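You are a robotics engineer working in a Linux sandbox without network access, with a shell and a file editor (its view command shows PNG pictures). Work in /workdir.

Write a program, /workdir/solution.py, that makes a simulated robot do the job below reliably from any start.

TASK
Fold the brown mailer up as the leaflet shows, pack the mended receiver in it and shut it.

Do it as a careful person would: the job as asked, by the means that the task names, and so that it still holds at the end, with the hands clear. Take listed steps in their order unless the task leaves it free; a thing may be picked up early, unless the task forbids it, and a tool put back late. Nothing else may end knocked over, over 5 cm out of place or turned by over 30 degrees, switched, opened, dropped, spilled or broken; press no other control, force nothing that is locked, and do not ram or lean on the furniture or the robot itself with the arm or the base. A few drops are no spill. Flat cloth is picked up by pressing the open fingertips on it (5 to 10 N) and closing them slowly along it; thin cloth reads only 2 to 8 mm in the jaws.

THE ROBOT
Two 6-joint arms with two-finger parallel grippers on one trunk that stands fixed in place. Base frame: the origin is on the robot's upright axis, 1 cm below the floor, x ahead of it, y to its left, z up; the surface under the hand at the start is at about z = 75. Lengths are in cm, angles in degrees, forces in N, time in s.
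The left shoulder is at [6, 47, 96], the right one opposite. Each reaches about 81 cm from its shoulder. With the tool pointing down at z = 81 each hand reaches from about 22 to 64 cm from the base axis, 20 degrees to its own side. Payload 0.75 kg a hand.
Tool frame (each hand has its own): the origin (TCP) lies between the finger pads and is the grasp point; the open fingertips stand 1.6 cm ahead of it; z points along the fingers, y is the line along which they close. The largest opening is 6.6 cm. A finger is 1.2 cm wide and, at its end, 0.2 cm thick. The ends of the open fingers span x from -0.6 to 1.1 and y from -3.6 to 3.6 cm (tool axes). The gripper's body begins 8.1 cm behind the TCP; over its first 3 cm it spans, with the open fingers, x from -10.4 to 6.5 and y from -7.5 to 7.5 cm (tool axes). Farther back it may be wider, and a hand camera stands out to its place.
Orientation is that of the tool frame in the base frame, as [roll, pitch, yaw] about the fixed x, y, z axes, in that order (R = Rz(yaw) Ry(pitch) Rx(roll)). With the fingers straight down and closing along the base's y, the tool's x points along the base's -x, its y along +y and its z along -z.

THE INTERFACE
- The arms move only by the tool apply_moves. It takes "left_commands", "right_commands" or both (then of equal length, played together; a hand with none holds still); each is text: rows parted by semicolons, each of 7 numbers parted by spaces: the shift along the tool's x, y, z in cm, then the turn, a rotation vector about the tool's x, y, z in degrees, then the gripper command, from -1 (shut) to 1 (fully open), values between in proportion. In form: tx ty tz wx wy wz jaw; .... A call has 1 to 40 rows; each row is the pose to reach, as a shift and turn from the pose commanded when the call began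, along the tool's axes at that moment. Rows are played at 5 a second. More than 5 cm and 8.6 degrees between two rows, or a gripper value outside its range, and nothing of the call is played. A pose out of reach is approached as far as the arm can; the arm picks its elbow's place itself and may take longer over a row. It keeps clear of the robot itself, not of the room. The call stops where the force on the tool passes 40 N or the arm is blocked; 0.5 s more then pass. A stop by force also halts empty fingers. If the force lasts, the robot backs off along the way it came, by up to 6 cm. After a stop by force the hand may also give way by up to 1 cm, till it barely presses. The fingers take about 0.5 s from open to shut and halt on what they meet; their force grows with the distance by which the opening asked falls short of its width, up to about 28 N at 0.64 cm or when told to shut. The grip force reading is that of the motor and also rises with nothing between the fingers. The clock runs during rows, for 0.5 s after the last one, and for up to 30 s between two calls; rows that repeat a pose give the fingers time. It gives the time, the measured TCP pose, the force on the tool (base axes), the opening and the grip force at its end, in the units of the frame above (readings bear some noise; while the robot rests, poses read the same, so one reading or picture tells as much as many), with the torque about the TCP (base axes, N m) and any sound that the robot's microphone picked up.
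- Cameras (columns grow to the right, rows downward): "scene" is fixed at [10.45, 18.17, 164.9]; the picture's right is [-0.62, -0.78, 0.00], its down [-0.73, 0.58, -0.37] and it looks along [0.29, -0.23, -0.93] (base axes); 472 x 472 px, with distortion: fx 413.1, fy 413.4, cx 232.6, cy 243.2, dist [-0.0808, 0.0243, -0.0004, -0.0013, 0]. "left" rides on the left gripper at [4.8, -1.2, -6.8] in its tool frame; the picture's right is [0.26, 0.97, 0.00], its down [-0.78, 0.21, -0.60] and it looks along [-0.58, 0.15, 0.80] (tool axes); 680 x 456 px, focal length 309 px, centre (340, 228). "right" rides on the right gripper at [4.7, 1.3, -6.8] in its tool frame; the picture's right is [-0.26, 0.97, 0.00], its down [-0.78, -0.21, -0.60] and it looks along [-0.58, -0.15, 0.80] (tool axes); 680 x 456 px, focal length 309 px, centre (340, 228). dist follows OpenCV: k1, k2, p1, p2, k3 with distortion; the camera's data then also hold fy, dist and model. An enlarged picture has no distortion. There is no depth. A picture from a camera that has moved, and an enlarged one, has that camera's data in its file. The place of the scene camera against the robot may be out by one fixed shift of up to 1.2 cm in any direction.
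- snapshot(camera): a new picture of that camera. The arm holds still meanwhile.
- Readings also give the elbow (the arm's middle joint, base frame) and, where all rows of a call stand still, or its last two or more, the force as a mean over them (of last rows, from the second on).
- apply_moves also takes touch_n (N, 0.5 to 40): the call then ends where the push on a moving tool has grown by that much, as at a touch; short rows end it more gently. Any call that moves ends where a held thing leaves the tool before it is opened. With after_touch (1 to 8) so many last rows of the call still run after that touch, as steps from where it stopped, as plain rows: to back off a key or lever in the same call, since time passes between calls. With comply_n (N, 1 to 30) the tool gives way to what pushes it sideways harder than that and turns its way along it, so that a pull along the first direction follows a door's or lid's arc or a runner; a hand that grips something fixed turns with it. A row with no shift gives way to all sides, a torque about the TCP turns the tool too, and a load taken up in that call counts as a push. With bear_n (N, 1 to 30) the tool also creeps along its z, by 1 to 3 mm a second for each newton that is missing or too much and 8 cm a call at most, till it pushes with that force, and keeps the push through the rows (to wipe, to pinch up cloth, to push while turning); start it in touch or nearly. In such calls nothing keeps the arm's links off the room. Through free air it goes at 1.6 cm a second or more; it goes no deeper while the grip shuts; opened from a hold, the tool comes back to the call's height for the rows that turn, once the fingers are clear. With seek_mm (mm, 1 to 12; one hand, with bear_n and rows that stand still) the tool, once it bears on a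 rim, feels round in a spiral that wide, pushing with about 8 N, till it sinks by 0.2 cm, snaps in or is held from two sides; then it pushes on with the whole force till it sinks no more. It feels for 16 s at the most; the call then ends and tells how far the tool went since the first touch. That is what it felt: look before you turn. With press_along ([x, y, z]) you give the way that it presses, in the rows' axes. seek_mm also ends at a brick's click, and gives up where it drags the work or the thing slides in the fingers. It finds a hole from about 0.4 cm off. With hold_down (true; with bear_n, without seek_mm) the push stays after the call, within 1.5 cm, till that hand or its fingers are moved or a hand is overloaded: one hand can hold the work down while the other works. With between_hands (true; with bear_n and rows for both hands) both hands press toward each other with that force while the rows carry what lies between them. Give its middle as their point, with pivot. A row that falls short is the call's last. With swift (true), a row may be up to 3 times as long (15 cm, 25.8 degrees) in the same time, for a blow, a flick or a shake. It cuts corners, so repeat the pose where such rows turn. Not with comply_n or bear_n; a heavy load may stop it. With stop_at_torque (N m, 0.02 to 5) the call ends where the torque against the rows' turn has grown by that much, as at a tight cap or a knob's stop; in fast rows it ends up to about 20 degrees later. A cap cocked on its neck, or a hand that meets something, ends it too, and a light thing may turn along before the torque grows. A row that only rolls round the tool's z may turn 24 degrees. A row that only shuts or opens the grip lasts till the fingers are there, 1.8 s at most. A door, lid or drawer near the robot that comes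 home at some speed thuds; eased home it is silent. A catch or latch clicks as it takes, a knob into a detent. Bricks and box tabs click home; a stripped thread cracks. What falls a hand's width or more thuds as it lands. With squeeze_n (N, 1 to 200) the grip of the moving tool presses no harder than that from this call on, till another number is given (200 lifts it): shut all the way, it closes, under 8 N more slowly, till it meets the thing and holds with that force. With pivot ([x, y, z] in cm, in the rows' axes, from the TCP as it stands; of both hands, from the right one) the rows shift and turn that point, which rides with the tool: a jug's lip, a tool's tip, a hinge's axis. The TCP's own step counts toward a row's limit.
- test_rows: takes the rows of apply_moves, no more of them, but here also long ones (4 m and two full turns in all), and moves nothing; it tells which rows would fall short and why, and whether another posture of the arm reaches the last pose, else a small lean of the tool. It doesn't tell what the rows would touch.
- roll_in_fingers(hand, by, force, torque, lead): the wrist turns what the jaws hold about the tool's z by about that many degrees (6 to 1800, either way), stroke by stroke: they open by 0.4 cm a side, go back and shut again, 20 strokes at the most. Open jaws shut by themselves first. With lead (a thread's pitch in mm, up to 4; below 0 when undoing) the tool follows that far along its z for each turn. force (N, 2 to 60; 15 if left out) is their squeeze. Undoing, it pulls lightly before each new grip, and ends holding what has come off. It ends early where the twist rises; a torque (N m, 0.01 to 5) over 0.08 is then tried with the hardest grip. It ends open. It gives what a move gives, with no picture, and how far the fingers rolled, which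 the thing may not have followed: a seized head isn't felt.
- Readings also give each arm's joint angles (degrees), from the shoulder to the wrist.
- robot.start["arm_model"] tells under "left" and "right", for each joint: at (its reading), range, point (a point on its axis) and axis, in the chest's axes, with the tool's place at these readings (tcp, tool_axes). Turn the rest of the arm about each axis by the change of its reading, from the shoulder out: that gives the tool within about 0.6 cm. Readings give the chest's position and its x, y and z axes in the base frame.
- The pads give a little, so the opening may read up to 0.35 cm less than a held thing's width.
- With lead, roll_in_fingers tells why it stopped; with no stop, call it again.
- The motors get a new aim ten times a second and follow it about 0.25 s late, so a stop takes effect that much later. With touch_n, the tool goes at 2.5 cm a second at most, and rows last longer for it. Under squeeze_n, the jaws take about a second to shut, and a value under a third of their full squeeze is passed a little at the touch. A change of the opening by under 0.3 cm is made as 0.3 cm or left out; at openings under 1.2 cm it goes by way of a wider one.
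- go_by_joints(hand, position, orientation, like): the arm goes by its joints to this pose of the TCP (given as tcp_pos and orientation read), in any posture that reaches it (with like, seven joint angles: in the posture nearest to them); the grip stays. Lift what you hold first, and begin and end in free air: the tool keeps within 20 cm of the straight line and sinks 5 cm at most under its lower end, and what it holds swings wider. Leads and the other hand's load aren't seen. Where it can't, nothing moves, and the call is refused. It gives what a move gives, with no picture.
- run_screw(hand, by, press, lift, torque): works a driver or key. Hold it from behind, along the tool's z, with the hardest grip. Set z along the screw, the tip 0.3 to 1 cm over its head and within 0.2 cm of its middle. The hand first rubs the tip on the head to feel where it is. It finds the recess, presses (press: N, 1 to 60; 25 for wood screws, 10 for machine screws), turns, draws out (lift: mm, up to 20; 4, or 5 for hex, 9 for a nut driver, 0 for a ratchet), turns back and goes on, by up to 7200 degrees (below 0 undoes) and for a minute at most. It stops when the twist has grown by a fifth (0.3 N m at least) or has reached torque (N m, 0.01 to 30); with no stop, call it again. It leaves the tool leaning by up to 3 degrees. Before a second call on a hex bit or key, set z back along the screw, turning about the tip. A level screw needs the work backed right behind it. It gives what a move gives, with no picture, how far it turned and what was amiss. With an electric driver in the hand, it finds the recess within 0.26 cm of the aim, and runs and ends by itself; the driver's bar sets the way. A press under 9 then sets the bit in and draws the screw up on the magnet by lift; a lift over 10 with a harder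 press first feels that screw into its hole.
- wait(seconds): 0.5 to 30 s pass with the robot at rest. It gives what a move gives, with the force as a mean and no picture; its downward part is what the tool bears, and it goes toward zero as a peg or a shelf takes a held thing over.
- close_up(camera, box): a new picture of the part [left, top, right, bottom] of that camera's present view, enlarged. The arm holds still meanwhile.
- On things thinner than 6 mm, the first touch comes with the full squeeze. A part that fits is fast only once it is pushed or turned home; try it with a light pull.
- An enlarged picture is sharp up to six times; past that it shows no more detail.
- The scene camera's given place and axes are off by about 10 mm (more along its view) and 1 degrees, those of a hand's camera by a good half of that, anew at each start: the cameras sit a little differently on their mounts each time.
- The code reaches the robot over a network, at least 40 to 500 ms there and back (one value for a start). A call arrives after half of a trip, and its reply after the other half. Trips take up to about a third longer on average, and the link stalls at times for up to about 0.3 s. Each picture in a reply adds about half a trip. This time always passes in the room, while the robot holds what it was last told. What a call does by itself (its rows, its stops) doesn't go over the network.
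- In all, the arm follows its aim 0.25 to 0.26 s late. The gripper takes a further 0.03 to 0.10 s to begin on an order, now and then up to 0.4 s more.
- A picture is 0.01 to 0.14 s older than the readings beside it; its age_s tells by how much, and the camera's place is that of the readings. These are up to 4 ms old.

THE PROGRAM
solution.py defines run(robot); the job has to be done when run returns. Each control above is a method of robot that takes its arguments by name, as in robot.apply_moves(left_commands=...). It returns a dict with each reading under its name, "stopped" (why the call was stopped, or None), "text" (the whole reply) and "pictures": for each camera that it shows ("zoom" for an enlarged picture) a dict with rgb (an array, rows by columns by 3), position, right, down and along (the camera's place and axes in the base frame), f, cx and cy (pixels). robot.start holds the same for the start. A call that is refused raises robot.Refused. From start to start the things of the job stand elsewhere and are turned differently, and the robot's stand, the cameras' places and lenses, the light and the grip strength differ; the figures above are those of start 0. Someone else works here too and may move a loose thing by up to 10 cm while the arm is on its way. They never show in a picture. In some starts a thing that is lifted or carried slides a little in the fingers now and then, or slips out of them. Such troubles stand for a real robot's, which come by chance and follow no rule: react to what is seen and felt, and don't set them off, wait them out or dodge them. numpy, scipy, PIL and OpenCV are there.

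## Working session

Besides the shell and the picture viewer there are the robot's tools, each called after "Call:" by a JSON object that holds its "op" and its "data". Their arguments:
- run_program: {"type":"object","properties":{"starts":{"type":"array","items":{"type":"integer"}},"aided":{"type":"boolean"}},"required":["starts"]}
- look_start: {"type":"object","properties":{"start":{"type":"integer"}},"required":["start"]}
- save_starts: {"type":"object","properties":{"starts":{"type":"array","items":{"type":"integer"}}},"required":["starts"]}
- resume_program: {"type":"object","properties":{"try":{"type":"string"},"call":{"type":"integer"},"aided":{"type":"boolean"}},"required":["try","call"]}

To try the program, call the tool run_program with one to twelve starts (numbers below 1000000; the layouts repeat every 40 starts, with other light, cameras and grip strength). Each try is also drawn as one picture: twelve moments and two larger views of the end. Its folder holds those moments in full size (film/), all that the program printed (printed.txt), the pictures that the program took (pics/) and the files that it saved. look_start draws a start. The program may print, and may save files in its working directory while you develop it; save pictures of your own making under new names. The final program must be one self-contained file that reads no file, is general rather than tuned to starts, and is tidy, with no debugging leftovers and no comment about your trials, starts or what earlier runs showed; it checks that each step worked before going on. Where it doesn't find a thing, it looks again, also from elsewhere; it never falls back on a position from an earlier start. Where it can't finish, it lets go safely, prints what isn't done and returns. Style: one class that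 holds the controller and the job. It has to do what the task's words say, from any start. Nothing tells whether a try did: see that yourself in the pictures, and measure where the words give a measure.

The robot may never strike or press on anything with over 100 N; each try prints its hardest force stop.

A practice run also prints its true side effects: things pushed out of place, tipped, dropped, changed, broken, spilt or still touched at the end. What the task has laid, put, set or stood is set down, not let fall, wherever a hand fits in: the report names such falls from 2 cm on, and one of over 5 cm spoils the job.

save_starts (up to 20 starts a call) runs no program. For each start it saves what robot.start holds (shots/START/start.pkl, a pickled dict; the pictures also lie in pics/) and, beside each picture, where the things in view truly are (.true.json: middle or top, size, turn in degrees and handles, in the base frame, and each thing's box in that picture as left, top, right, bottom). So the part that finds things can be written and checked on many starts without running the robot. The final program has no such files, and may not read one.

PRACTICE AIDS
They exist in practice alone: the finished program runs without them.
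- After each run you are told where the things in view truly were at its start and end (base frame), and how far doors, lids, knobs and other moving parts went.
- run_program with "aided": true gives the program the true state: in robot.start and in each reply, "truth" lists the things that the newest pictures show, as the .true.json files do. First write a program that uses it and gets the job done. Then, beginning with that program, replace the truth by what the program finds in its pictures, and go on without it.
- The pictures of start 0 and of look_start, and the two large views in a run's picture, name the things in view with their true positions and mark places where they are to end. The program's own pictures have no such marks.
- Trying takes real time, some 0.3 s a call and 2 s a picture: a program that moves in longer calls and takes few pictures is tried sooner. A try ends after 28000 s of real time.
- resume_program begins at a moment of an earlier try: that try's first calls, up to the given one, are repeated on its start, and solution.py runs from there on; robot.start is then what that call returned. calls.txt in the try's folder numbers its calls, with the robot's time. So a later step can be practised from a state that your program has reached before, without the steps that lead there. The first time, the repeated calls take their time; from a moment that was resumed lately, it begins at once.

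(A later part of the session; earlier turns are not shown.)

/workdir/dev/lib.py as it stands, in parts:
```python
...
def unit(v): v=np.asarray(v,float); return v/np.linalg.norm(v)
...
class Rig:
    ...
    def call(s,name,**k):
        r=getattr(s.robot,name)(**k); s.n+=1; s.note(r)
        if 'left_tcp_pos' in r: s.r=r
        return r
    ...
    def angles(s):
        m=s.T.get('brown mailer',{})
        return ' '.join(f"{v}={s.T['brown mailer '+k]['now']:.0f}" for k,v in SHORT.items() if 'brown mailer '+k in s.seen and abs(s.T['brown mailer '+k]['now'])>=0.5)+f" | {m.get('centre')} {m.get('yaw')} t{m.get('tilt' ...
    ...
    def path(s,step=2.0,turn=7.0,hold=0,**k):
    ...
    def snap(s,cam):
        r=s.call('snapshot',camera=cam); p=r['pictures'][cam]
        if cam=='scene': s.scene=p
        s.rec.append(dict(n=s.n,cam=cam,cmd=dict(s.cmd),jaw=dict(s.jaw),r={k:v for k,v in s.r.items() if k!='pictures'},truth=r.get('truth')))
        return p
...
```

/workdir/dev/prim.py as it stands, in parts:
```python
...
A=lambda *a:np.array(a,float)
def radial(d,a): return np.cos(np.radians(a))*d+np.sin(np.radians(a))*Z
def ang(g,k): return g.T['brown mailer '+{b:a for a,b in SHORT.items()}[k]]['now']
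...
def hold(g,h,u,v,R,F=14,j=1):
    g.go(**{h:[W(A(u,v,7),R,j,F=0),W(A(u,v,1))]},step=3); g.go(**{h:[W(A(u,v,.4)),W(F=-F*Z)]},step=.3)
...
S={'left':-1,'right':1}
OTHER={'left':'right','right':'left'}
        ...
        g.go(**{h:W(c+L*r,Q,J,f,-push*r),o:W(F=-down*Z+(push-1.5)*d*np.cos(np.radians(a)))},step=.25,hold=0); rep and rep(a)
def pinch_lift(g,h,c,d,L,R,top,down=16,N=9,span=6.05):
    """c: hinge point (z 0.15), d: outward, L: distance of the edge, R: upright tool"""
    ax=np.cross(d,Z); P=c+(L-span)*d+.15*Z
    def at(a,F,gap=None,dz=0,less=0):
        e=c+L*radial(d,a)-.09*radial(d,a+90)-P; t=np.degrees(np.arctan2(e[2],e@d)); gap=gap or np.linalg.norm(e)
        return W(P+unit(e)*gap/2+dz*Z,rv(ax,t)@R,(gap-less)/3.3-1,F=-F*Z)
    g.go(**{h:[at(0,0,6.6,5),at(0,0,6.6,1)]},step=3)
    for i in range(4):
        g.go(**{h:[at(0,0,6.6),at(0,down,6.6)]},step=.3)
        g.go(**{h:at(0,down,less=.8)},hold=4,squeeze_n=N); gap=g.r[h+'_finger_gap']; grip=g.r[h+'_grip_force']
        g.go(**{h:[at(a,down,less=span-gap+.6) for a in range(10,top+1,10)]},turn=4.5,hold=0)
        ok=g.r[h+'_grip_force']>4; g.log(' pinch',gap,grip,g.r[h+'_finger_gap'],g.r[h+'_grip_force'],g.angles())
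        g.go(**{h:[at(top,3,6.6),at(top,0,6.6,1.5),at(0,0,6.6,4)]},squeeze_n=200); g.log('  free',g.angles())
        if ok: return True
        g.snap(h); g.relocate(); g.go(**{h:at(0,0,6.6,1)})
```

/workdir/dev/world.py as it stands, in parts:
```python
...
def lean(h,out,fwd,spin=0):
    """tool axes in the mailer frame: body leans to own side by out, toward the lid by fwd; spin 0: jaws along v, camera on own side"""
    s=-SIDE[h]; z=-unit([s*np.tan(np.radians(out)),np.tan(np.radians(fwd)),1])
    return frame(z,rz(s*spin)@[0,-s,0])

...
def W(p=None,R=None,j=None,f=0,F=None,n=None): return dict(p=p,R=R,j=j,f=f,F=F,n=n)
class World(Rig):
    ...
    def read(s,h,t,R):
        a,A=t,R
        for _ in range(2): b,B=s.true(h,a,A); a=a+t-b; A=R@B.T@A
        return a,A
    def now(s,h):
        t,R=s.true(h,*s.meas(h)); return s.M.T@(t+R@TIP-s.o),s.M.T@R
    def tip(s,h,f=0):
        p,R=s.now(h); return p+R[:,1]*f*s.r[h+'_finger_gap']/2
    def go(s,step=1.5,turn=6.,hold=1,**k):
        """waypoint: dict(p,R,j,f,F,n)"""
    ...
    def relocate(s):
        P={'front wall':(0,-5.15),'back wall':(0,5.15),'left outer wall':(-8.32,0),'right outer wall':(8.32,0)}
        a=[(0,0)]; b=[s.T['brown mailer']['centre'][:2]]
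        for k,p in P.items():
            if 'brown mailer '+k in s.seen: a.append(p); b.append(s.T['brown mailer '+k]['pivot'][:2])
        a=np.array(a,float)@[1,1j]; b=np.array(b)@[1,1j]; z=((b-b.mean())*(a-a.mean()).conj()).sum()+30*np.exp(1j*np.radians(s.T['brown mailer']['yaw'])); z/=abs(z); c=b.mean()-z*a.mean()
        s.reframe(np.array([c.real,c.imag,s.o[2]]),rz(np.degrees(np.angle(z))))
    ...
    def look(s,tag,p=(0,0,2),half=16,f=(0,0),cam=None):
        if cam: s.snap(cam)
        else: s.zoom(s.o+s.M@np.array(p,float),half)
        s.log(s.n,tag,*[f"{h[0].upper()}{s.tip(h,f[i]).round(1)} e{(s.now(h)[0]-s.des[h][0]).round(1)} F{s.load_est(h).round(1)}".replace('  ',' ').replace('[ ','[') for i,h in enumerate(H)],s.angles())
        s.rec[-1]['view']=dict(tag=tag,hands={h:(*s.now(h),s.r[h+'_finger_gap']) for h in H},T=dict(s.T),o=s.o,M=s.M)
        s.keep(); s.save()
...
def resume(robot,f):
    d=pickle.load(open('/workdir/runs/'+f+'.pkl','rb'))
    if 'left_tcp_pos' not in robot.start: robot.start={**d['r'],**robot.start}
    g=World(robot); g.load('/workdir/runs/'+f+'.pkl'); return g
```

Call:
{"op": "resume_program", "data": {"try": "025_start21", "call": 58, "aided": true}}

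```text
start 21: the program crashed; ended at 165 s after 20 calls; force stops 0; side effects: post box is still touched; picture: runs/026_start21/film.png
truly, at the start (base frame, cm): brown mailer middle [37.2, 6.4, 74.3], turned -95.0 degrees; mended receiver middle [53.9, -18.9, 75.3], turned -1.0 degrees; brown mailer inside top [37.6, 6.4, 74.4], turned -95.0 degrees; brown mailer left front ear middle [30.4, 17.2, 74.3], turned to -0.0 degrees (shut 90.0, open 0.0); brown mailer left outer wall middle [38.1, 17.4, 74.3], turned to -0.0 degrees (shut 90.0, open 0.0); brown mailer front wall middle [29.4, 7.1, 74.3], turned to 0.0 degrees (shut 90.0, open 0.0); brown mailer left wall top middle [38.4, 20.3, 74.3], turned to -0.0 degrees (shut 90.0, open 0.0); brown mailer left inner wall middle [38.6, 23.2, 74.3], turned to -0.0 degrees (shut 90.0, open 0.0); brown mailer left back ear middle [45.7, 15.9, 74.3], turned to 0.0 degrees (shut 90.0, open 0.0); brown mailer back wall middle [45.0, 5.7, 74.3], turned to -0.0 degrees (shut 90.0, open 0.0); brown mailer right front ear middle [28.7, -3.1, 74.3], turned to -0.0 degrees (shut 90.0, open 0.0); brown mailer right outer wall middle [36.3, -4.6, 74.3], turned to -0.0 degrees (shut 90.0, open 0.0); brown mailer right inner wall middle [35.8, -10.4, 74.3], turned to -0.0 degrees (shut 90.0, open 0.0); brown mailer right wall top middle [36.0, -7.5, 74.3], turned to -0.0 degrees (shut 90.0, open 0.0); brown mailer left lid wing middle [53.4, 14.2, 74.3], turned to 0.0 degrees (shut 90.0, open 0.0); brown mailer right back ear middle [44.0, -4.4, 74.3], turned to 0.0 degrees (shut 90.0, open 0.0)
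truly, at the end (base frame, cm): brown mailer middle [36.2, 0.3, 74.3], turned -93.0 degrees; mended receiver middle [53.9, -18.9, 75.3], turned -1.0 degrees; brown mailer inside top [36.6, 0.3, 74.4], turned -93.0 degrees; brown mailer back wall middle [44.0, -0.1, 74.7], turned to 9.5 degrees (shut 90.0, open 0.0); brown mailer front wall middle [29.3, 0.7, 76.2], turned to 46.0 degrees (shut 90.0, open 0.0); brown mailer right front ear middle [28.8, -9.6, 76.1], turned to 0.2 degrees (shut 90.0, open 0.0); brown mailer left back ear middle [44.4, 10.1, 74.7], turned to 0.0 degrees (shut 90.0, open 0.0); brown mailer left outer wall middle [36.8, 11.3, 74.3], turned to 0.0 degrees (shut 90.0, open 0.0); brown mailer right outer wall middle [35.6, -10.7, 74.3], turned to 0.0 degrees (shut 90.0, open 0.0); brown mailer right back ear middle [43.3, -10.3, 74.7], turned to -0.6 degrees (shut 90.0, open 0.0); brown mailer lid middle [51.5, -0.5, 75.9], turned to -0.9 degrees (shut 90.0, open 0.0); brown mailer left front ear middle [29.9, 10.9, 76.1], turned to 0.0 degrees (shut 90.0, open 0.0); brown mailer left wall top middle [37.0, 14.2, 74.3], turned to 0.3 degrees (shut 90.0, open 0.0); brown mailer right wall top middle [35.5, -13.7, 74.3], turned to 0.2 degrees (shut 90.0, open 0.0); brown mailer left lid wing middle [52.1, 8.5, 75.9], turned to 0.7 degrees (shut 90.0, open 0.0); brown mailer right lid wing middle [51.1, -9.7, 75.9], turned to 0.0 degrees (shut 90.0, open 0.0)
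truly, parts that move: brown mailer left front ear turns from 90 (shut) to 0 (open) degrees: -0 at the start, -0 to -0 on the way, 0 at the end; brown mailer left outer wall turns from 90 (shut) to 0 (open) degrees: -0 at the start, -0.1 to 0.1 on the way, 0 at the end; brown mailer front wall turns from 90 (shut) to 0 (open) degrees: 0 at the start, 0 to 92.4 on the way, 46 at the end; brown mailer left wall top turns from 90 (shut) to 0 (open) degrees: -0 at the start, -0 to 9.7 on the way, 0.3 at the end; brown mailer left inner wall turns from 90 (shut) to 0 (open) degrees: -0 at the start, -0 to 31 on the way, 9.8 at the end; brown mailer left back ear turns from 90 (shut) to 0 (open) degrees: 0 at the start, 0 to 0 on the way, 0 at the end; brown mailer back wall turns from 90 (shut) to 0 (open) degrees: -0 at the start, -0 to 37.3 on the way, 9.5 at the end; brown mailer right front ear turns from 90 (shut) to 0 (open) degrees: -0 at the start, -0 to 0.2 on the way, 0.2 at the end
Traceback (most recent call last):
  File "solution.py", line 16, in run
    g.go(right=[W(A(12,-4,10),lean('right',20,0,-90),-1),W(A(10,-8,8),B),arc(55,7.5,0,B,-1),arc(30,5,0,B,-1)],step=2,turn=8)
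    ~~~~^^^^^^^^^^^^^^^^^^^^^^^^^^^^^^^^^^^^^^^^^^^^^^^^^^^^^^^^^^^^^^^^^^^^^^^^^^^^^^^^^^^^^^^^^^^^^^^^^^^^^^^^^^^^^^^^^^^^
  File "/workdir/dev/world.py", line 85, in go
    return s.play(out,**k)
           ~~~~~~^^^^^^^^^
  File "/workdir/dev/lib.py", line 52, in play
    if any('out of reach' in l for l in extra): s.save(); raise RuntimeError('short')
                                                          ^^^^^^^^^^^^^^^^^^^^^^^^^^^
RuntimeError: short
```

```bash
cd /workdir; ./show 4 400
```

```text
runs/026_start21
60 start L[-16.5 -2.4  4.1] e[-0.1 0.1 -0.1] F[-0.8 -1.1 5.7] R[21.9 0.1 14.1] e[-0.1 0.1 0.1] F[-0.1 0.2 -2.1] FW=21 BW=9 rbe=-1 LI=10 RI=10 lw=1 | [36.0, 0.5, 74.3] -93.0 t0
21 [ 0.27  0.4  -0.18] [-0.05  1.91  3.71] 20.5 0
30 [ 0.28  0.37 -0.18] [0.47 1.42 6.25] 29.7 0
40 [ 0.32  0.26 -0.38] [0.31 1.38 4.99] 37.2 0
50 [ 0.16 -0.26 -0.4 ] [-0.49  0.54  3.43] 41.0 0
60 [ 0.13 -0.69 -0.56] [0.23 0.88 6.51] 46.4 0
70 [ 0.02 -0.91 -0.49] [-0.15  1.46  8.03] 55.3 0
80 [-0.18 -1.09 -0.41] [0.3  1.61 8.15] 63.9 0
90 [-0.35 -1.08 -0.21] [-0.17  1.97  4.92] 75.1 0
  clearance 73 0.1 left dummy/cam
100 [-0.57 -1.4  -0.25] [0.46 2.21 6.43] 82.0 0
  clearance 74 -0.6 left dummy/cam
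110 [-0.62 -1.58 -0.06] [-0.16  2.88  3.89] 92.4 0
75 110 L[1.2 2.7 0.6] e[0.2 0.2 0.2] F[-2.8 -2.2 -21.8] R[3.5 -4.8 3.8] e[-0.6 -1.6 -0.1] F[-0.2 2.9 3.9] FW=92 BW=10 rbe=-1 RI=10 LID=-1 lw=1 | [36.2, 0.3, 74.3] -93.0 t0
rel [-0.02  0.09 -0.25] [-0.43  0.21 -6.65] 46.0 0
  !! 78 None ["right hand out of reach, approached as far as the arm can: row 32 (row 32: the arm would meet the robot's body; short by 0.4 cm and 0.0 degrees)"]
           ~~~~~~^^^^^^^^^
  File "/workdir/dev/lib.py", line 52, in play
    if any('out of reach' in l for l in extra): s.save(); raise RuntimeError('short')
                                                          ^^^^^^^^^^^^^^^^^^^^^^^^^^^
RuntimeError: short
```

```bash
cd /workdir; cat > solution.py <<'E'
import sys; sys.path.insert(0,'/workdir/dev')
from prim import *
def run(robot):
    g=resume(robot,'020_start21/state10'); g.go(left=W(A(-20,0,14))); g.look('start'); g.relocate()
    h='right'; d=-V; L=5.3; R=lean('right',0,0); span=6.05; down=16
    for u,drop,top in ((4,.09,9),(5,.2,9),(6,0,9),(3,.09,18),(4.5,.09,40)):
        c=A(u,-5.15,.15); ax=np.cross(d,Z); P=c+(L-span)*d+.15*Z
        def at(a,F,gap=None,dz=0,less=0):
            e=c+L*radial(d,a)-drop*radial(d,a+90)-P; t=np.degrees(np.arctan2(e[2],e@d)); gap=gap or np.linalg.norm(e)
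            return W(P+unit(e)*gap/2+dz*Z,rv(ax,t)@R,(gap-less)/3.3-1,F=-F*Z)
        def st(): a=np.radians(ang(g,'FW')); return f"{np.degrees(a):.1f}/{g.tip(h,1)[2]-(.15+5.3*np.sin(a)-.15*np.cos(a)):.2f}/{g.r[h+'_finger_gap']}/{g.r[h+'_grip_force']}"
        g.go(**{h:[at(0,0,6.6,5),at(0,0,6.6,1)]},step=3); g.snap(h); g.relocate()
        g.go(**{h:[at(0,0,6.6,1),at(0,0,6.6),at(0,down,6.6)]},step=.3)
        g.go(**{h:at(0,down,less=.8)},hold=4,squeeze_n=12); o=[st()]
        if u==4: g.call('close_up',camera='right',box=[380,230,560,350])
        for a in range(3,top+1,3): g.go(**{h:at(a,down,less=.7)},turn=4.5,hold=0); o.append(st())
        g.log(u,drop,*o); o=[]
        if u==3: g.call('close_up',camera='right',box=[380,230,560,350])
        for i in range(3): g.call('wait',seconds=4); o.append(st())
        for N in (8,6,4,3,2,1): g.go(**{h:W()},squeeze_n=N,hold=4); o.append(st())
        g.log('   ',*o)
        g.go(**{h:[at(top,3,6.6),at(top,0,6.6,1.5),at(0,0,6.6,4)]},squeeze_n=200); g.log('  free',g.angles())
E
```

```text
(no output)
```

Call:
{"op": "resume_program", "data": {"try": "020_start21", "call": 10, "aided": true}}

```text
start 21: the program ran to its end; ended at 217 s after 103 calls; force stops 0; side effects: none; picture: runs/027_start21/film.png
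truly, at the start (base frame, cm): brown mailer middle [37.2, 6.4, 74.3], turned -95.0 degrees; mended receiver middle [53.9, -18.9, 75.3], turned -1.0 degrees; brown mailer inside top [37.6, 6.4, 74.4], turned -95.0 degrees; brown mailer left front ear middle [30.4, 17.2, 74.3], turned to -0.0 degrees (shut 90.0, open 0.0); brown mailer left outer wall middle [38.1, 17.4, 74.3], turned to -0.0 degrees (shut 90.0, open 0.0); brown mailer front wall middle [29.4, 7.1, 74.3], turned to 0.0 degrees (shut 90.0, open 0.0); brown mailer left wall top middle [38.4, 20.3, 74.3], turned to -0.0 degrees (shut 90.0, open 0.0); brown mailer left inner wall middle [38.6, 23.2, 74.3], turned to -0.0 degrees (shut 90.0, open 0.0); brown mailer left back ear middle [45.7, 15.9, 74.3], turned to 0.0 degrees (shut 90.0, open 0.0); brown mailer back wall middle [45.0, 5.7, 74.3], turned to -0.0 degrees (shut 90.0, open 0.0); brown mailer right front ear middle [28.7, -3.1, 74.3], turned to -0.0 degrees (shut 90.0, open 0.0); brown mailer right outer wall middle [36.3, -4.6, 74.3], turned to -0.0 degrees (shut 90.0, open 0.0); brown mailer right inner wall middle [35.8, -10.4, 74.3], turned to -0.0 degrees (shut 90.0, open 0.0); brown mailer right wall top middle [36.0, -7.5, 74.3], turned to -0.0 degrees (shut 90.0, open 0.0); brown mailer left lid wing middle [53.4, 14.2, 74.3], turned to 0.0 degrees (shut 90.0, open 0.0); brown mailer right back ear middle [44.0, -4.4, 74.3], turned to 0.0 degrees (shut 90.0, open 0.0)
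truly, at the end (base frame, cm): brown mailer middle [36.3, 1.1, 74.3], turned -92.0 degrees; mended receiver middle [53.9, -18.9, 75.3], turned -1.0 degrees; brown mailer front wall middle [28.8, 1.3, 75.3], turned to 22.5 degrees (shut 90.0, open 0.0); brown mailer right front ear middle [28.5, -8.9, 75.2], turned to 0.0 degrees (shut 90.0, open 0.0); brown mailer right outer wall middle [36.0, -9.9, 74.3], turned to 0.1 degrees (shut 90.0, open 0.0); brown mailer right wall top middle [35.9, -12.9, 74.3], turned to 0.5 degrees (shut 90.0, open 0.0); brown mailer left front ear middle [29.2, 11.5, 75.2], turned to 0.0 degrees (shut 90.0, open 0.0); brown mailer left inner wall middle [36.9, 17.9, 74.3], turned to -0.0 degrees (shut 90.0, open 0.0); brown mailer right inner wall middle [35.8, -15.8, 74.3], turned to -0.0 degrees (shut 90.0, open 0.0); brown mailer left wall top middle [36.8, 15.0, 74.3], turned to 0.3 degrees (shut 90.0, open 0.0); brown mailer back wall middle [44.2, 0.8, 74.3], turned to -0.0 degrees (shut 90.0, open 0.0); brown mailer right back ear middle [43.7, -9.4, 74.3], turned to 0.0 degrees (shut 90.0, open 0.0); brown mailer left outer wall middle [36.7, 12.0, 74.3], turned to 0.1 degrees (shut 90.0, open 0.0); brown mailer left back ear middle [44.3, 11.0, 74.3], turned to 0.0 degrees (shut 90.0, open 0.0); brown mailer lid middle [51.8, 0.5, 74.3], turned to -0.0 degrees (shut 90.0, open 0.0); brown mailer right lid wing middle [51.5, -8.6, 74.3], turned to 0.0 degrees (shut 90.0, open 0.0)
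truly, parts that move: brown mailer left front ear turns from 90 (shut) to 0 (open) degrees: -0 at the start, -0 to -0 on the way, 0 at the end; brown mailer left outer wall turns from 90 (shut) to 0 (open) degrees: -0 at the start, -0 to 0.1 on the way, 0.1 at the end; brown mailer front wall turns from 90 (shut) to 0 (open) degrees: 0 at the start, 0 to 44.4 on the way, 22.5 at the end; brown mailer left wall top turns from 90 (shut) to 0 (open) degrees: -0 at the start, -0 to 0.3 on the way, 0.3 at the end; brown mailer left inner wall turns from 90 (shut) to 0 (open) degrees: -0 at the start, -0 to -0 on the way, -0 at the end; brown mailer left back ear turns from 90 (shut) to 0 (open) degrees: 0 at the start, 0 to 0 on the way, 0 at the end; brown mailer back wall turns from 90 (shut) to 0 (open) degrees: -0 at the start, -0 to -0 on the way, -0 at the end; brown mailer right front ear turns from 90 (shut) to 0 (open) degrees: -0 at the start, -0 to -0 on the way, 0 at the end
```

```bash
cd /workdir; ./show 4 400
```

```text
runs/027_start21
13 start L[-20.1 -0.1 13.8] e[-0.1 -0.1 -0.2] F[-1.1 -1.2 -2.8] R[11.8 -0.1 7.4] e[-0.1 -0.  0.1] F[0.8 -0.4 1.3] RT=1 | [35.8, 0.7, 74.3] -90.0 t0
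4 0.09 0.4/-0.01/5.8/13.7 2.9/-0.02/5.8/13.8 5.9/-0.01/5.8/13.3 8.9/-0.04/5.77/13.3
    8.9/-0.03/5.75/13.1 8.9/-0.03/5.75/13.5 8.9/-0.03/5.75/12.9 9.0/-0.03/5.75/7.1 9.0/-0.03/5.75/7.9 9.0/-0.02/5.75/4.2 9.0/-0.02/5.75/4.3 9.0/-0.01/5.77/2.1 9.0/-0.01/5.75/2.3
  free RT=1 | [36.0, 0.9, 74.3] -90.0 t0
5 0.2 0.1/-0.05/5.52/5.4 2.5/-0.09/5.5/5.2 5.2/-0.08/5.49/4.7 8.1/-0.07/5.49/4.7
    8.2/-0.07/5.47/4.6 8.2/-0.07/5.47/4.6 8.2/-0.07/5.47/4.9 8.2/-0.07/5.47/5.1 8.2/-0.07/5.47/4.2 8.2/-0.07/5.47/4.6 8.2/-0.07/5.47/5.0 8.2/-0.07/5.47/4.7 8.2/-0.07/5.47/2.9
  free RT=1 | [36.0, 0.9, 74.3] -90.0 t0
6 0 0.3/0.08/5.89/11.3 3.5/0.07/5.88/11.1 6.1/0.07/5.87/11.2 8.9/0.06/5.85/10.8
    9.0/0.06/5.85/10.6 9.0/0.06/5.84/11.1 8.9/0.06/5.82/10.4 9.2/0.06/5.84/7.1 9.2/0.09/5.84/6.8 9.1/0.09/5.84/5.0 9.1/0.09/5.84/4.6 0.0/0.83/5.25/0.1 0.0/0.83/5.25/0.1
  free RT=1 | [36.1, 1.0, 74.3] -91.0 t0
3 0.09 0.1/-0.07/5.98/11.1 3.3/-0.06/5.96/11.3 6.1/-0.07/5.96/11.0 9.1/-0.05/5.95/10.4 12.4/-0.06/5.94/11.8 15.0/-0.06/5.91/10.9 18.0/-0.08/5.89/10.9
    18.3/-0.08/5.88/10.3 18.3/-0.08/5.88/10.6 18.3/-0.08/5.87/10.3 18.3/-0.07/5.87/6.7 18.3/-0.07/5.87/6.6 18.3/-0.07/5.87/5.1 18.3/-0.07/5.87/4.6 18.3/-0.07/5.88/2.9 18.3/-0.07/5.88/2.5
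  free FW=6 RT=0 | [36.1, 0.9, 74.3] -91.0 t0
4.5 0.09 5.8/-0.59/6.24/10.2 9.1/-0.61/6.23/10.2 12.5/-0.59/6.22/11.3 15.3/-0.59/6.2/10.4 18.4/-0.59/6.17/10.3 21.7/-0.57/6.15/11.3 24.8/-0.56/6.12/10.9 28.2/-0.59/6.08/10.8 30.9/-0.58/6.06/10.0 34.0/-0.57/6.01/11.3 37.2/-0.57/5.98/10.2 39.0/-0.54/5.67/9.2 41.6/-0.52/5.64/8.6 44.2/-0.51/5.59/7.5
    44.4/-0.52/5.59/6.7 44.4/-0.52/5.59/7.2 44.4/-0.52/5.59/7.6 44.3/-0.52/5.57/6.9 44.3/-0.52/5.57/7.3 44.3/-0.50/5.59/4.4 44.3/-0.50/5.59/4.1 44.3/-0.49/5.59/2.3 44.3/-0.49/5.59/2.3
  free FW=22 RT=0 | [36.3, 1.1, 74.3] -92.0 t0
```

```bash
cd /workdir; python3 - <<'E'
s=open('/workdir/dev/prim.py').read()
s=s.replace("down=16,N=9,span=6.05","down=15,N=6,span=6.05,drop=.16").replace("-.09*radial(d,a+90)","-drop*radial(d,a+90)").replace("['_grip_force']>4","['_grip_force']>2").replace("'_grip_force']>4","'_grip_force']>1.5")
s+='''
def wedge_wall(g,h,sv,rep):
    s=S[h]; o=OTHER[h]; d=sv*V; c=A(0,5.15*sv,.15); R=lean(h,55,0)
    def at(a,u,r=4.2,R=R,off=.45): return W(c+s*u*U+r*radial(d,a)-off*radial(d,a+90),R,-1)
    hold(g,o,-2*s,-1*sv,lean(o,50,0),10,-1)
    g.go(**{h:[W(A(s*15,9.2*sv,7),R,-1),W(A(s*13.6,9.0*sv,1.5))]},step=3)
    g.go(**{h:[W(A(s*13.2,9.0*sv,.55))]},step=.4); rep('low')
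    g.go(**{h:[W(A(s*10,9.1*sv,.6))]},step=.4); rep('in')
    g.go(**{h:[W(A(s*7.7,9.2*sv,.7))]},step=.4); rep('under'); g.look('under')
    for a,u in ((30,7.5),(45,7.2),(60,7),(75,6.7),(90,6.5),(105,6.3),(120,6.3),(135,6.3)):
        g.go(**{h:at(a,u)},step=.5,hold=0); rep(a)
    g.look('135')
    g.go(**{o:[W(F=0),W(g.des[o][0]+A(-2*s,0,1)),W(A(-16*s,0,3))]},step=2); rep('unheld')
    for a in (150,160,170):
        g.go(**{h:at(a,6.3,R=lean(h,45,0))},step=.5,hold=0); rep(a)
    g.look('170')
    g.go(**{h:[at(a,6.3) for a in (150,130,110,90,70)]},step=.8); rep('rel')
    g.go(**{h:[at(60,16),W(A(s*18,7*sv,9))]},step=2); g.look('done'); g.relocate()
'''
open('/workdir/dev/prim.py','w').write(s)
E
cat > solution.py <<'E'
import sys; sys.path.insert(0,'/workdir/dev')
from prim import *
def run(robot):
    g=resume(robot,'020_start21/state10'); g.go(left=W(A(-20,0,14))); g.look('start'); g.relocate()
    def rep(t): g.log(t,g.now('right')[0],g.now('right')[0]-g.des['right'][0],g.angles())
    pinch_lift(g,'right',A(9.0,5.15,.15),V,5.05,lean('right',0,0),60); g.look('BW'); g.relocate()
    g.go(right=W(A(16,7,8),lean('right',30,0),-1),step=3)
    wedge_wall(g,'right',1,rep)
E
```

```text
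(no output)
```

Call:
{"op": "resume_program", "data": {"try": "020_start21", "call": 10, "aided": true}}

```text
start 21: the program ran to its end; ended at 120 s after 54 calls; force stops 0; side effects: none; picture: runs/028_start21/film.png
truly, at the start (base frame, cm): brown mailer middle [37.2, 6.4, 74.3], turned -95.0 degrees; mended receiver middle [53.9, -18.9, 75.3], turned -1.0 degrees; brown mailer inside top [37.6, 6.4, 74.4], turned -95.0 degrees; brown mailer left front ear middle [30.4, 17.2, 74.3], turned to -0.0 degrees (shut 90.0, open 0.0); brown mailer left outer wall middle [38.1, 17.4, 74.3], turned to -0.0 degrees (shut 90.0, open 0.0); brown mailer front wall middle [29.4, 7.1, 74.3], turned to 0.0 degrees (shut 90.0, open 0.0); brown mailer left wall top middle [38.4, 20.3, 74.3], turned to -0.0 degrees (shut 90.0, open 0.0); brown mailer left inner wall middle [38.6, 23.2, 74.3], turned to -0.0 degrees (shut 90.0, open 0.0); brown mailer left back ear middle [45.7, 15.9, 74.3], turned to 0.0 degrees (shut 90.0, open 0.0); brown mailer back wall middle [45.0, 5.7, 74.3], turned to -0.0 degrees (shut 90.0, open 0.0); brown mailer right front ear middle [28.7, -3.1, 74.3], turned to -0.0 degrees (shut 90.0, open 0.0); brown mailer right outer wall middle [36.3, -4.6, 74.3], turned to -0.0 degrees (shut 90.0, open 0.0); brown mailer right inner wall middle [35.8, -10.4, 74.3], turned to -0.0 degrees (shut 90.0, open 0.0); brown mailer right wall top middle [36.0, -7.5, 74.3], turned to -0.0 degrees (shut 90.0, open 0.0); brown mailer left lid wing middle [53.4, 14.2, 74.3], turned to 0.0 degrees (shut 90.0, open 0.0); brown mailer right back ear middle [44.0, -4.4, 74.3], turned to 0.0 degrees (shut 90.0, open 0.0)
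truly, at the end (base frame, cm): brown mailer middle [33.2, 0.0, 74.3], turned -90.0 degrees; mended receiver middle [53.9, -18.9, 75.3], turned -1.0 degrees; brown mailer inside top [33.6, 0.0, 74.4], turned -90.0 degrees; brown mailer left inner wall middle [33.2, 16.9, 74.3], turned to -0.0 degrees (shut 90.0, open 0.0); brown mailer left wall top middle [33.2, 14.0, 74.3], turned to 0.1 degrees (shut 90.0, open 0.0); brown mailer left outer wall middle [33.2, 11.0, 74.3], turned to 0.2 degrees (shut 90.0, open 0.0); brown mailer left back ear middle [40.8, 10.2, 74.3], turned to 0.5 degrees (shut 90.0, open 0.0); brown mailer left front ear middle [25.5, 10.2, 74.3], turned to 0.7 degrees (shut 90.0, open 0.0); brown mailer right inner wall middle [33.2, -16.9, 74.3], turned to 0.3 degrees (shut 90.0, open 0.0); brown mailer right wall top middle [33.2, -14.0, 74.3], turned to 0.4 degrees (shut 90.0, open 0.0); brown mailer right back ear middle [40.9, -10.2, 74.3], turned to 0.0 degrees (shut 90.0, open 0.0); brown mailer right outer wall middle [33.2, -11.0, 74.3], turned to 0.0 degrees (shut 90.0, open 0.0); brown mailer right lid wing middle [48.7, -9.1, 74.3], turned to 0.6 degrees (shut 90.0, open 0.0); brown mailer left lid wing middle [48.7, 9.1, 74.3], turned to 0.3 degrees (shut 90.0, open 0.0); brown mailer back wall middle [41.0, 0.0, 74.3], turned to -0.0 degrees (shut 90.0, open 0.0); brown mailer front wall middle [25.4, 0.0, 74.3], turned to 0.2 degrees (shut 90.0, open 0.0)
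truly, parts that move: brown mailer left front ear turns from 90 (shut) to 0 (open) degrees: -0 at the start, -0 to 0.7 on the way, 0.7 at the end; brown mailer left outer wall turns from 90 (shut) to 0 (open) degrees: -0 at the start, -0 to 0.5 on the way, 0.2 at the end; brown mailer front wall turns from 90 (shut) to 0 (open) degrees: 0 at the start, -0.1 to 0.4 on the way, 0.2 at the end; brown mailer left wall top turns from 90 (shut) to 0 (open) degrees: -0 at the start, -0 to 0.3 on the way, 0.1 at the end; brown mailer left inner wall turns from 90 (shut) to 0 (open) degrees: -0 at the start, -0.1 to -0 on the way, -0 at the end; brown mailer left back ear turns from 90 (shut) to 0 (open) degrees: 0 at the start, 0 to 0.5 on the way, 0.5 at the end; brown mailer back wall turns from 90 (shut) to 0 (open) degrees: -0 at the start, -0 to 0.4 on the way, -0 at the end; brown mailer right front ear turns from 90 (shut) to 0 (open) degrees: -0 at the start, -0 to -0 on the way, 0 at the end
```

```bash
cd /workdir; ./show 3 480
```

```text
runs/028_start21
13 start L[-20.1 -0.1 13.8] e[-0.1 -0.1 -0.2] F[-1.2 -1.3 -2.5] R[11.8 -0.1 7.4] e[-0.1 -0.  0.1] F[0.8 -0.4 1.3] RT=1 | [35.8, 0.7, 74.3] -90.0 t0
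 pinch 5.32 1.0 3.91 0.2 RT=1 | [35.7, 0.5, 74.3] -90.0 t0
  free LO=0 RT=0 | [34.9, 0.7, 74.3] -90.0 t0
 pinch 5.75 6.7 4.47 0.0 RT=0 rw=1 | [34.8, 0.3, 74.3] -90.0 t0
  free rw=1 | [34.4, 0.5, 74.3] -90.0 t0
 pinch 5.53 6.5 4.19 0.0 lbe=0 rw=1 | [34.3, 0.3, 74.3] -90.0 t0
  free RT=1 rw=1 | [33.8, 0.2, 74.3] -90.0 t0
 pinch 5.61 3.8 4.17 0.0 lbe=0 RT=1 LID=-0 rw=1 | [33.8, 0.0, 74.3] -90.0 t0
  free rw=1 | [33.4, 0.0, 74.3] -90.0 t0
39 BW L[-20.1  1.6 13.8] e[-0.1 -0.1 -0.2] F[-0.9 -1.2 -2.9] R[8.9 7.4 1. ] e[-0.1 -0. -0.1] F[-0.1 0.1 -3.9] rw=1 | [33.4, 0.0, 74.3] -90.0 t0
  clearance 44 0.4 right cam/table
low [13.19  9.02  0.61] [-0.01  0.02  0.06] lfe=1 lbe=0 rw=1 | [33.2, 0.0, 74.3] -90.0 t0
  clearance 45 0.4 right cam/table
in [10.39  9.75  0.77] [0.39 0.65 0.17] lfe=1 lbe=0 rw=1 | [33.2, 0.0, 74.3] -90.0 t0
  clearance 46 0.5 right cam/table
under [7.51 9.21 0.79] [-0.19  0.01  0.09] lfe=1 lbe=0 rw=1 | [33.2, 0.0, 74.3] -90.0 t0
47 under L[-1.7 -0.6 0.7] e[0.3 0.4 0.3] F[0.2 0.2 -8.8] R[7.5 9.2 0.8] e[-0.2 0.  0.1] F[4.9 -4.5 -2.4] lfe=1 lbe=0 rw=1 | [33.2, 0.0, 74.3] -90.0 t0
30 [7.51 8.94 1.9 ] [ 0.01 -0.08  0.04] lfe=1 lbe=0 rw=1 | [33.2, 0.0, 74.3] -90.0 t0
45 [7.15 8.44 2.91] [-0.05 -0.    0.11] lfe=1 lbe=0 rw=1 | [33.2, 0.0, 74.3] -90.0 t0
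60 [6.97 7.54 3.64] [-0.03 -0.1   0.08] lfe=1 lbe=0 rw=1 | [33.2, 0.0, 74.3] -90.0 t0
75 [6.62 6.57 4.19] [-0.08 -0.11  0.1 ] lfe=1 lbe=0 rw=1 | [33.2, 0.0, 74.3] -90.0 t0
90 [6.49 5.63 4.48] [-0.01  0.03  0.13] lfe=1 lbe=0 rw=1 | [33.2, 0.0, 74.3] -90.0 t0
105 [6.33 4.5  4.46] [0.03 0.   0.14] lfe=1 lbe=0 rw=1 | [33.2, 0.0, 74.3] -90.0 t0
120 [6.24 3.38 4.15] [-0.06 -0.06  0.14] lfe=1 lbe=0 rw=1 | [33.2, 0.0, 74.3] -90.0 t0
135 [6.42 2.42 3.43] [ 0.12 -0.08 -0.  ] lfe=1 lbe=0 rw=1 | [33.2, 0.0, 74.3] -90.0 t0
56 135 L[-1.7 -0.6 0.7] e[0.3 0.4 0.3] F[0.2 0.2 -8.8] R[6.4 2.4 3.4] e[0.1 -0.1 -0. ] F[-0.7 0.5 -0.2] lfe=1 lbe=0 rw=1 | [33.2, 0.0, 74.3] -90.0 t0
unheld [6.4  2.33 3.4 ] [ 0.1  -0.17 -0.03] lfe=1 lbe=0 rw=1 | [33.2, 0.0, 74.3] -90.0 t0
150 [6.28 1.7  2.72] [-0.02 -0.04  0.08] lfe=1 lbe=0 rw=1 | [33.2, 0.0, 74.3] -90.0 t0
160 [6.21 1.18 2.01] [-0.09 -0.18  0.  ] lfe=1 lbe=0 rw=1 | [33.2, 0.0, 74.3] -90.0 t0
170 [6.25 1.08 1.25] [-0.05 -0.02 -0.07] lfe=1 lbe=0 rw=1 | [33.2, 0.0, 74.3] -90.0 t0
61 170 L[-15.9 -0.  3.1] e[0.1 -0.  0.1] F[-3. -2.1 1.6] R[6.3 1.1 1.3] e[-0. -0. -0.1] F[-0.6 0.5 -0.2] lfe=1 lbe=0 rw=1 | [33.2, 0.0, 74.3] -90.0 t0
rel [6.24 6.9  3.93] [-0.06 -0.11 -0.01] lfe=1 lbe=0 rw=1 | [33.2, 0.0, 74.3] -90.0 t0
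64 done L[-15.9 -0.1  3.1] e[0.1 -0.1 0.1] F[-3. -2.2 1.6] R[17.9 6.9 9.1] e[-0.1 -0.1 0.1] F[0.  0.1 -1.3] lfe=1 lbe=0 rw=1 | [33.2, 0.0, 74.3] -90.0 t0
```

```bash
cd /workdir && ls && ls dev runs | head -80 && wc -l dev/*.py && cat dev/lib.py
```

```text
dev
pics
runs
shots
show
solution.py
start0
tmp
dev:
__pycache__
ana.py
box.py
cal21.pkl
draw.py
kin.py
lib.py
prim.py
vis.py
world.py

runs:
003_start34
004_start34
005_start21
006_start21
007_start21
008_start21
009_start21
010_start21
011_start21
012_start21
013_start21
014_start21
015_start21
016_start21
017_start21
018_start21
019_start21
020_start21
021_start21
022_start21
023_start21
024_start21
025_start21
026_start21
027_start21
028_start21
   25 dev/ana.py
   52 dev/box.py
   29 dev/draw.py
   29 dev/kin.py
   92 dev/lib.py
   73 dev/prim.py
   80 dev/vis.py
  114 dev/world.py
  494 total
import numpy as np, json, pickle, cv2, time
from scipy.spatial.transform import Rotation as Rot, Slerp
H=('left','right')
def unit(v): v=np.asarray(v,float); return v/np.linalg.norm(v)
def rz(a): return Rot.from_euler('z',a,degrees=True).as_matrix()
def rv(axis,a): return Rot.from_rotvec(unit(axis)*np.radians(a)).as_matrix()
DOWN=np.diag([-1.,1,-1])
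def frame(z,y):
    z=unit(z); y=np.asarray(y,float); y=unit(y-z*(y@z)); return np.column_stack([np.cross(y,z),y,z])
def project(pic,P):
    d=np.atleast_2d(P)-pic['position']
    z=d@pic['along']; x=d@pic['right']/z; y=d@pic['down']/z
    if 'dist' in pic:
        k1,k2,p1,p2,k3=pic['dist']; r=x*x+y*y; s=1+k1*r+k2*r*r+k3*r**3
        x,y=x*s+2*p1*x*y+p2*(r+2*x*x), y*s+p1*(r+2*y*y)+2*p2*x*y
    return np.column_stack([pic['f']*x+pic['cx'],pic.get('fy',pic['f'])*y+pic['cy']])
SHORT={'front wall':'FW','back wall':'BW','left front ear':'lfe','right front ear':'rfe','left back ear':'lbe','right back ear':'rbe','left outer wall':'LO','left wall top':'LT','left inner wall':'LI','right outer wall':'RO','right wall top':'RT','right inner wall':'RI','lid':'LID','left lid wing':'lw','right lid wing':'rw','tuck flap':'tk'}
class Rig:
    def __init__(s,robot):
        s.robot=robot; s.r=robot.start; s.logf=open('log.txt','w'); s.n=0; s.rec=[]
        s.cmd={h:s.meas(h) for h in H}; s.jaw={h:float(np.clip(s.r[h+'_finger_gap']/3.3-1,-1,1)) for h in H}
        s.T={}; s.note(s.r); s.scene=s.r.get('pictures',{}).get('scene')
    def log(s,*a): print(*a,file=s.logf,flush=True)
    def note(s,r):
        s.seen=set()
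        for t in r.get('truth') or []: s.T[t['name']]=t; s.seen.add(t['name'])
    def call(s,name,**k):
        r=getattr(s.robot,name)(**k); s.n+=1; s.note(r)
        if 'left_tcp_pos' in r: s.r=r
        return r
    def meas(s,h): return np.array(s.r[h+'_tcp_pos']),Rot.from_euler('xyz',s.r[h+'_orientation'],degrees=True).as_matrix()
    def force(s,h): return np.array(s.r.get(h+'_mean force',s.r[h+'_contact_force']))
    def angles(s):
        m=s.T.get('brown mailer',{})
        return ' '.join(f"{v}={s.T['brown mailer '+k]['now']:.0f}" for k,v in SHORT.items() if 'brown mailer '+k in s.seen and abs(s.T['brown mailer '+k]['now'])>=0.5)+f" | {m.get('centre')} {m.get('yaw')} t{m.get('tilt')}"+('' if 'brown mailer' in s.seen else '(old)')
    def play(s,rows,**k):
        """rows: {hand:[(p,R,jaw)]} equal length"""
        n=len(next(iter(rows.values())))
        for i in range(0,n,40):
            a={}
            for h,L in rows.items():
                p0,R0=s.cmd[h]
                a[h+'_commands']=';'.join(' '.join(f'{v:.4f}' for v in [*(R0.T@(p-p0)),*Rot.from_matrix(R0.T@R).as_rotvec(degrees=True),j]) for p,R,j in L[i:i+40])
            r=s.call('apply_moves',**a,**k)
            extra=[l for l in r['text'].split('\n') if not l.startswith(('clock','left_','right_','chest','left joints','right joints'))]
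            if extra or r['stopped']: s.log('  !!',s.n,r['stopped'],extra)
            for h,L in rows.items():
                p,R,j=L[i:i+40][-1]; s.jaw[h]=j
                s.cmd[h]=s.meas(h) if r['stopped'] else (np.array(p,float),R)
            s.rec.append(dict(n=s.n,cmd=dict(s.cmd),jaw=dict(s.jaw),r={k:v for k,v in r.items() if k!='pictures'}))
            if r['stopped']: break
            if any('out of reach' in l for l in extra): s.save(); raise RuntimeError('short')
        return r
    def path(s,step=2.0,turn=7.0,hold=0,**k):
        ways={h:k.pop(h) for h in H if h in k}
        ways={h:[w] if isinstance(w,tuple) else w for h,w in ways.items()}
        rows={h:[] for h in ways}; cur={h:(*s.cmd[h],s.jaw[h]) for h in ways}
        for i in range(max(len(w) for w in ways.values())):
            tg={}; n=1
            for h,w in ways.items():
                t=list(w[min(i,len(w)-1)])+[None]*2
                tg[h]=tuple(cur[h][j] if t[j] is None else np.asarray(t[j],float) for j in range(3))
                n=max(n,int(np.ceil(np.linalg.norm(tg[h][0]-cur[h][0])/step-1e-6)),int(np.ceil(np.degrees(Rot.from_matrix(cur[h][1].T@tg[h][1]).magnitude())/turn-1e-6)))
            for h in ways:
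                w=Rot.from_matrix(cur[h][1].T@tg[h][1]).as_rotvec()
                for j in range(1,n+1):
                    f=j/n; rows[h].append((cur[h][0]*(1-f)+tg[h][0]*f,cur[h][1]@Rot.from_rotvec(w*f).as_matrix(),float(np.clip(cur[h][2]*(1-f)+tg[h][2]*f,-1,1))))
            cur=tg
        for h in rows: rows[h]+=[rows[h][-1]]*hold
        return s.play(rows,**k)
    def sync(s,h,p,R):
        r=s.call('go_by_joints',hand=h,position=[float(v) for v in p],orientation=[float(v) for v in Rot.from_matrix(R).as_euler('xyz',degrees=True)]); s.cmd[h]=(np.array(p,float),R); return r
    def snap(s,cam):
        r=s.call('snapshot',camera=cam); p=r['pictures'][cam]
        if cam=='scene': s.scene=p
        s.rec.append(dict(n=s.n,cam=cam,cmd=dict(s.cmd),jaw=dict(s.jaw),r={k:v for k,v in s.r.items() if k!='pictures'},truth=r.get('truth')))
        return p
    def zoom(s,P,half):
        if s.scene is None: s.snap('scene')
        c=project(s.scene,P)[0]; w=half*s.scene['f']/((np.array(P)-s.scene['position'])@s.scene['along']); w=min(w,235)
        c=np.clip(c,w,471-w)
        r=s.call('close_up',camera='scene',box=[int(c[0]-w),int(c[1]-w),int(c[0]+w),int(c[1]+w)])
        s.rec.append(dict(n=s.n,cam='zoom',cmd=dict(s.cmd),jaw=dict(s.jaw),r={k:v for k,v in s.r.items() if k!='pictures'},truth=r.get('truth')))
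        return r['pictures']['zoom']
    def truth_frame(s):
        m=s.T['brown mailer']; c=np.array(m['centre']); y=m['yaw']
        a=s.T.get('brown mailer left outer wall'); b=s.T.get('brown mailer right outer wall')
        if a and b:
            d=np.array(b['pivot'])-a['pivot']; y2=np.degrees(np.arctan2(d[1],d[0]))
            if abs(y2-y)<1: y=(y+y2)/2
        return c-[0,0,0.15],rz(y)
    def save(s): pickle.dump(s.rec,open('rec.pkl','wb'))
```

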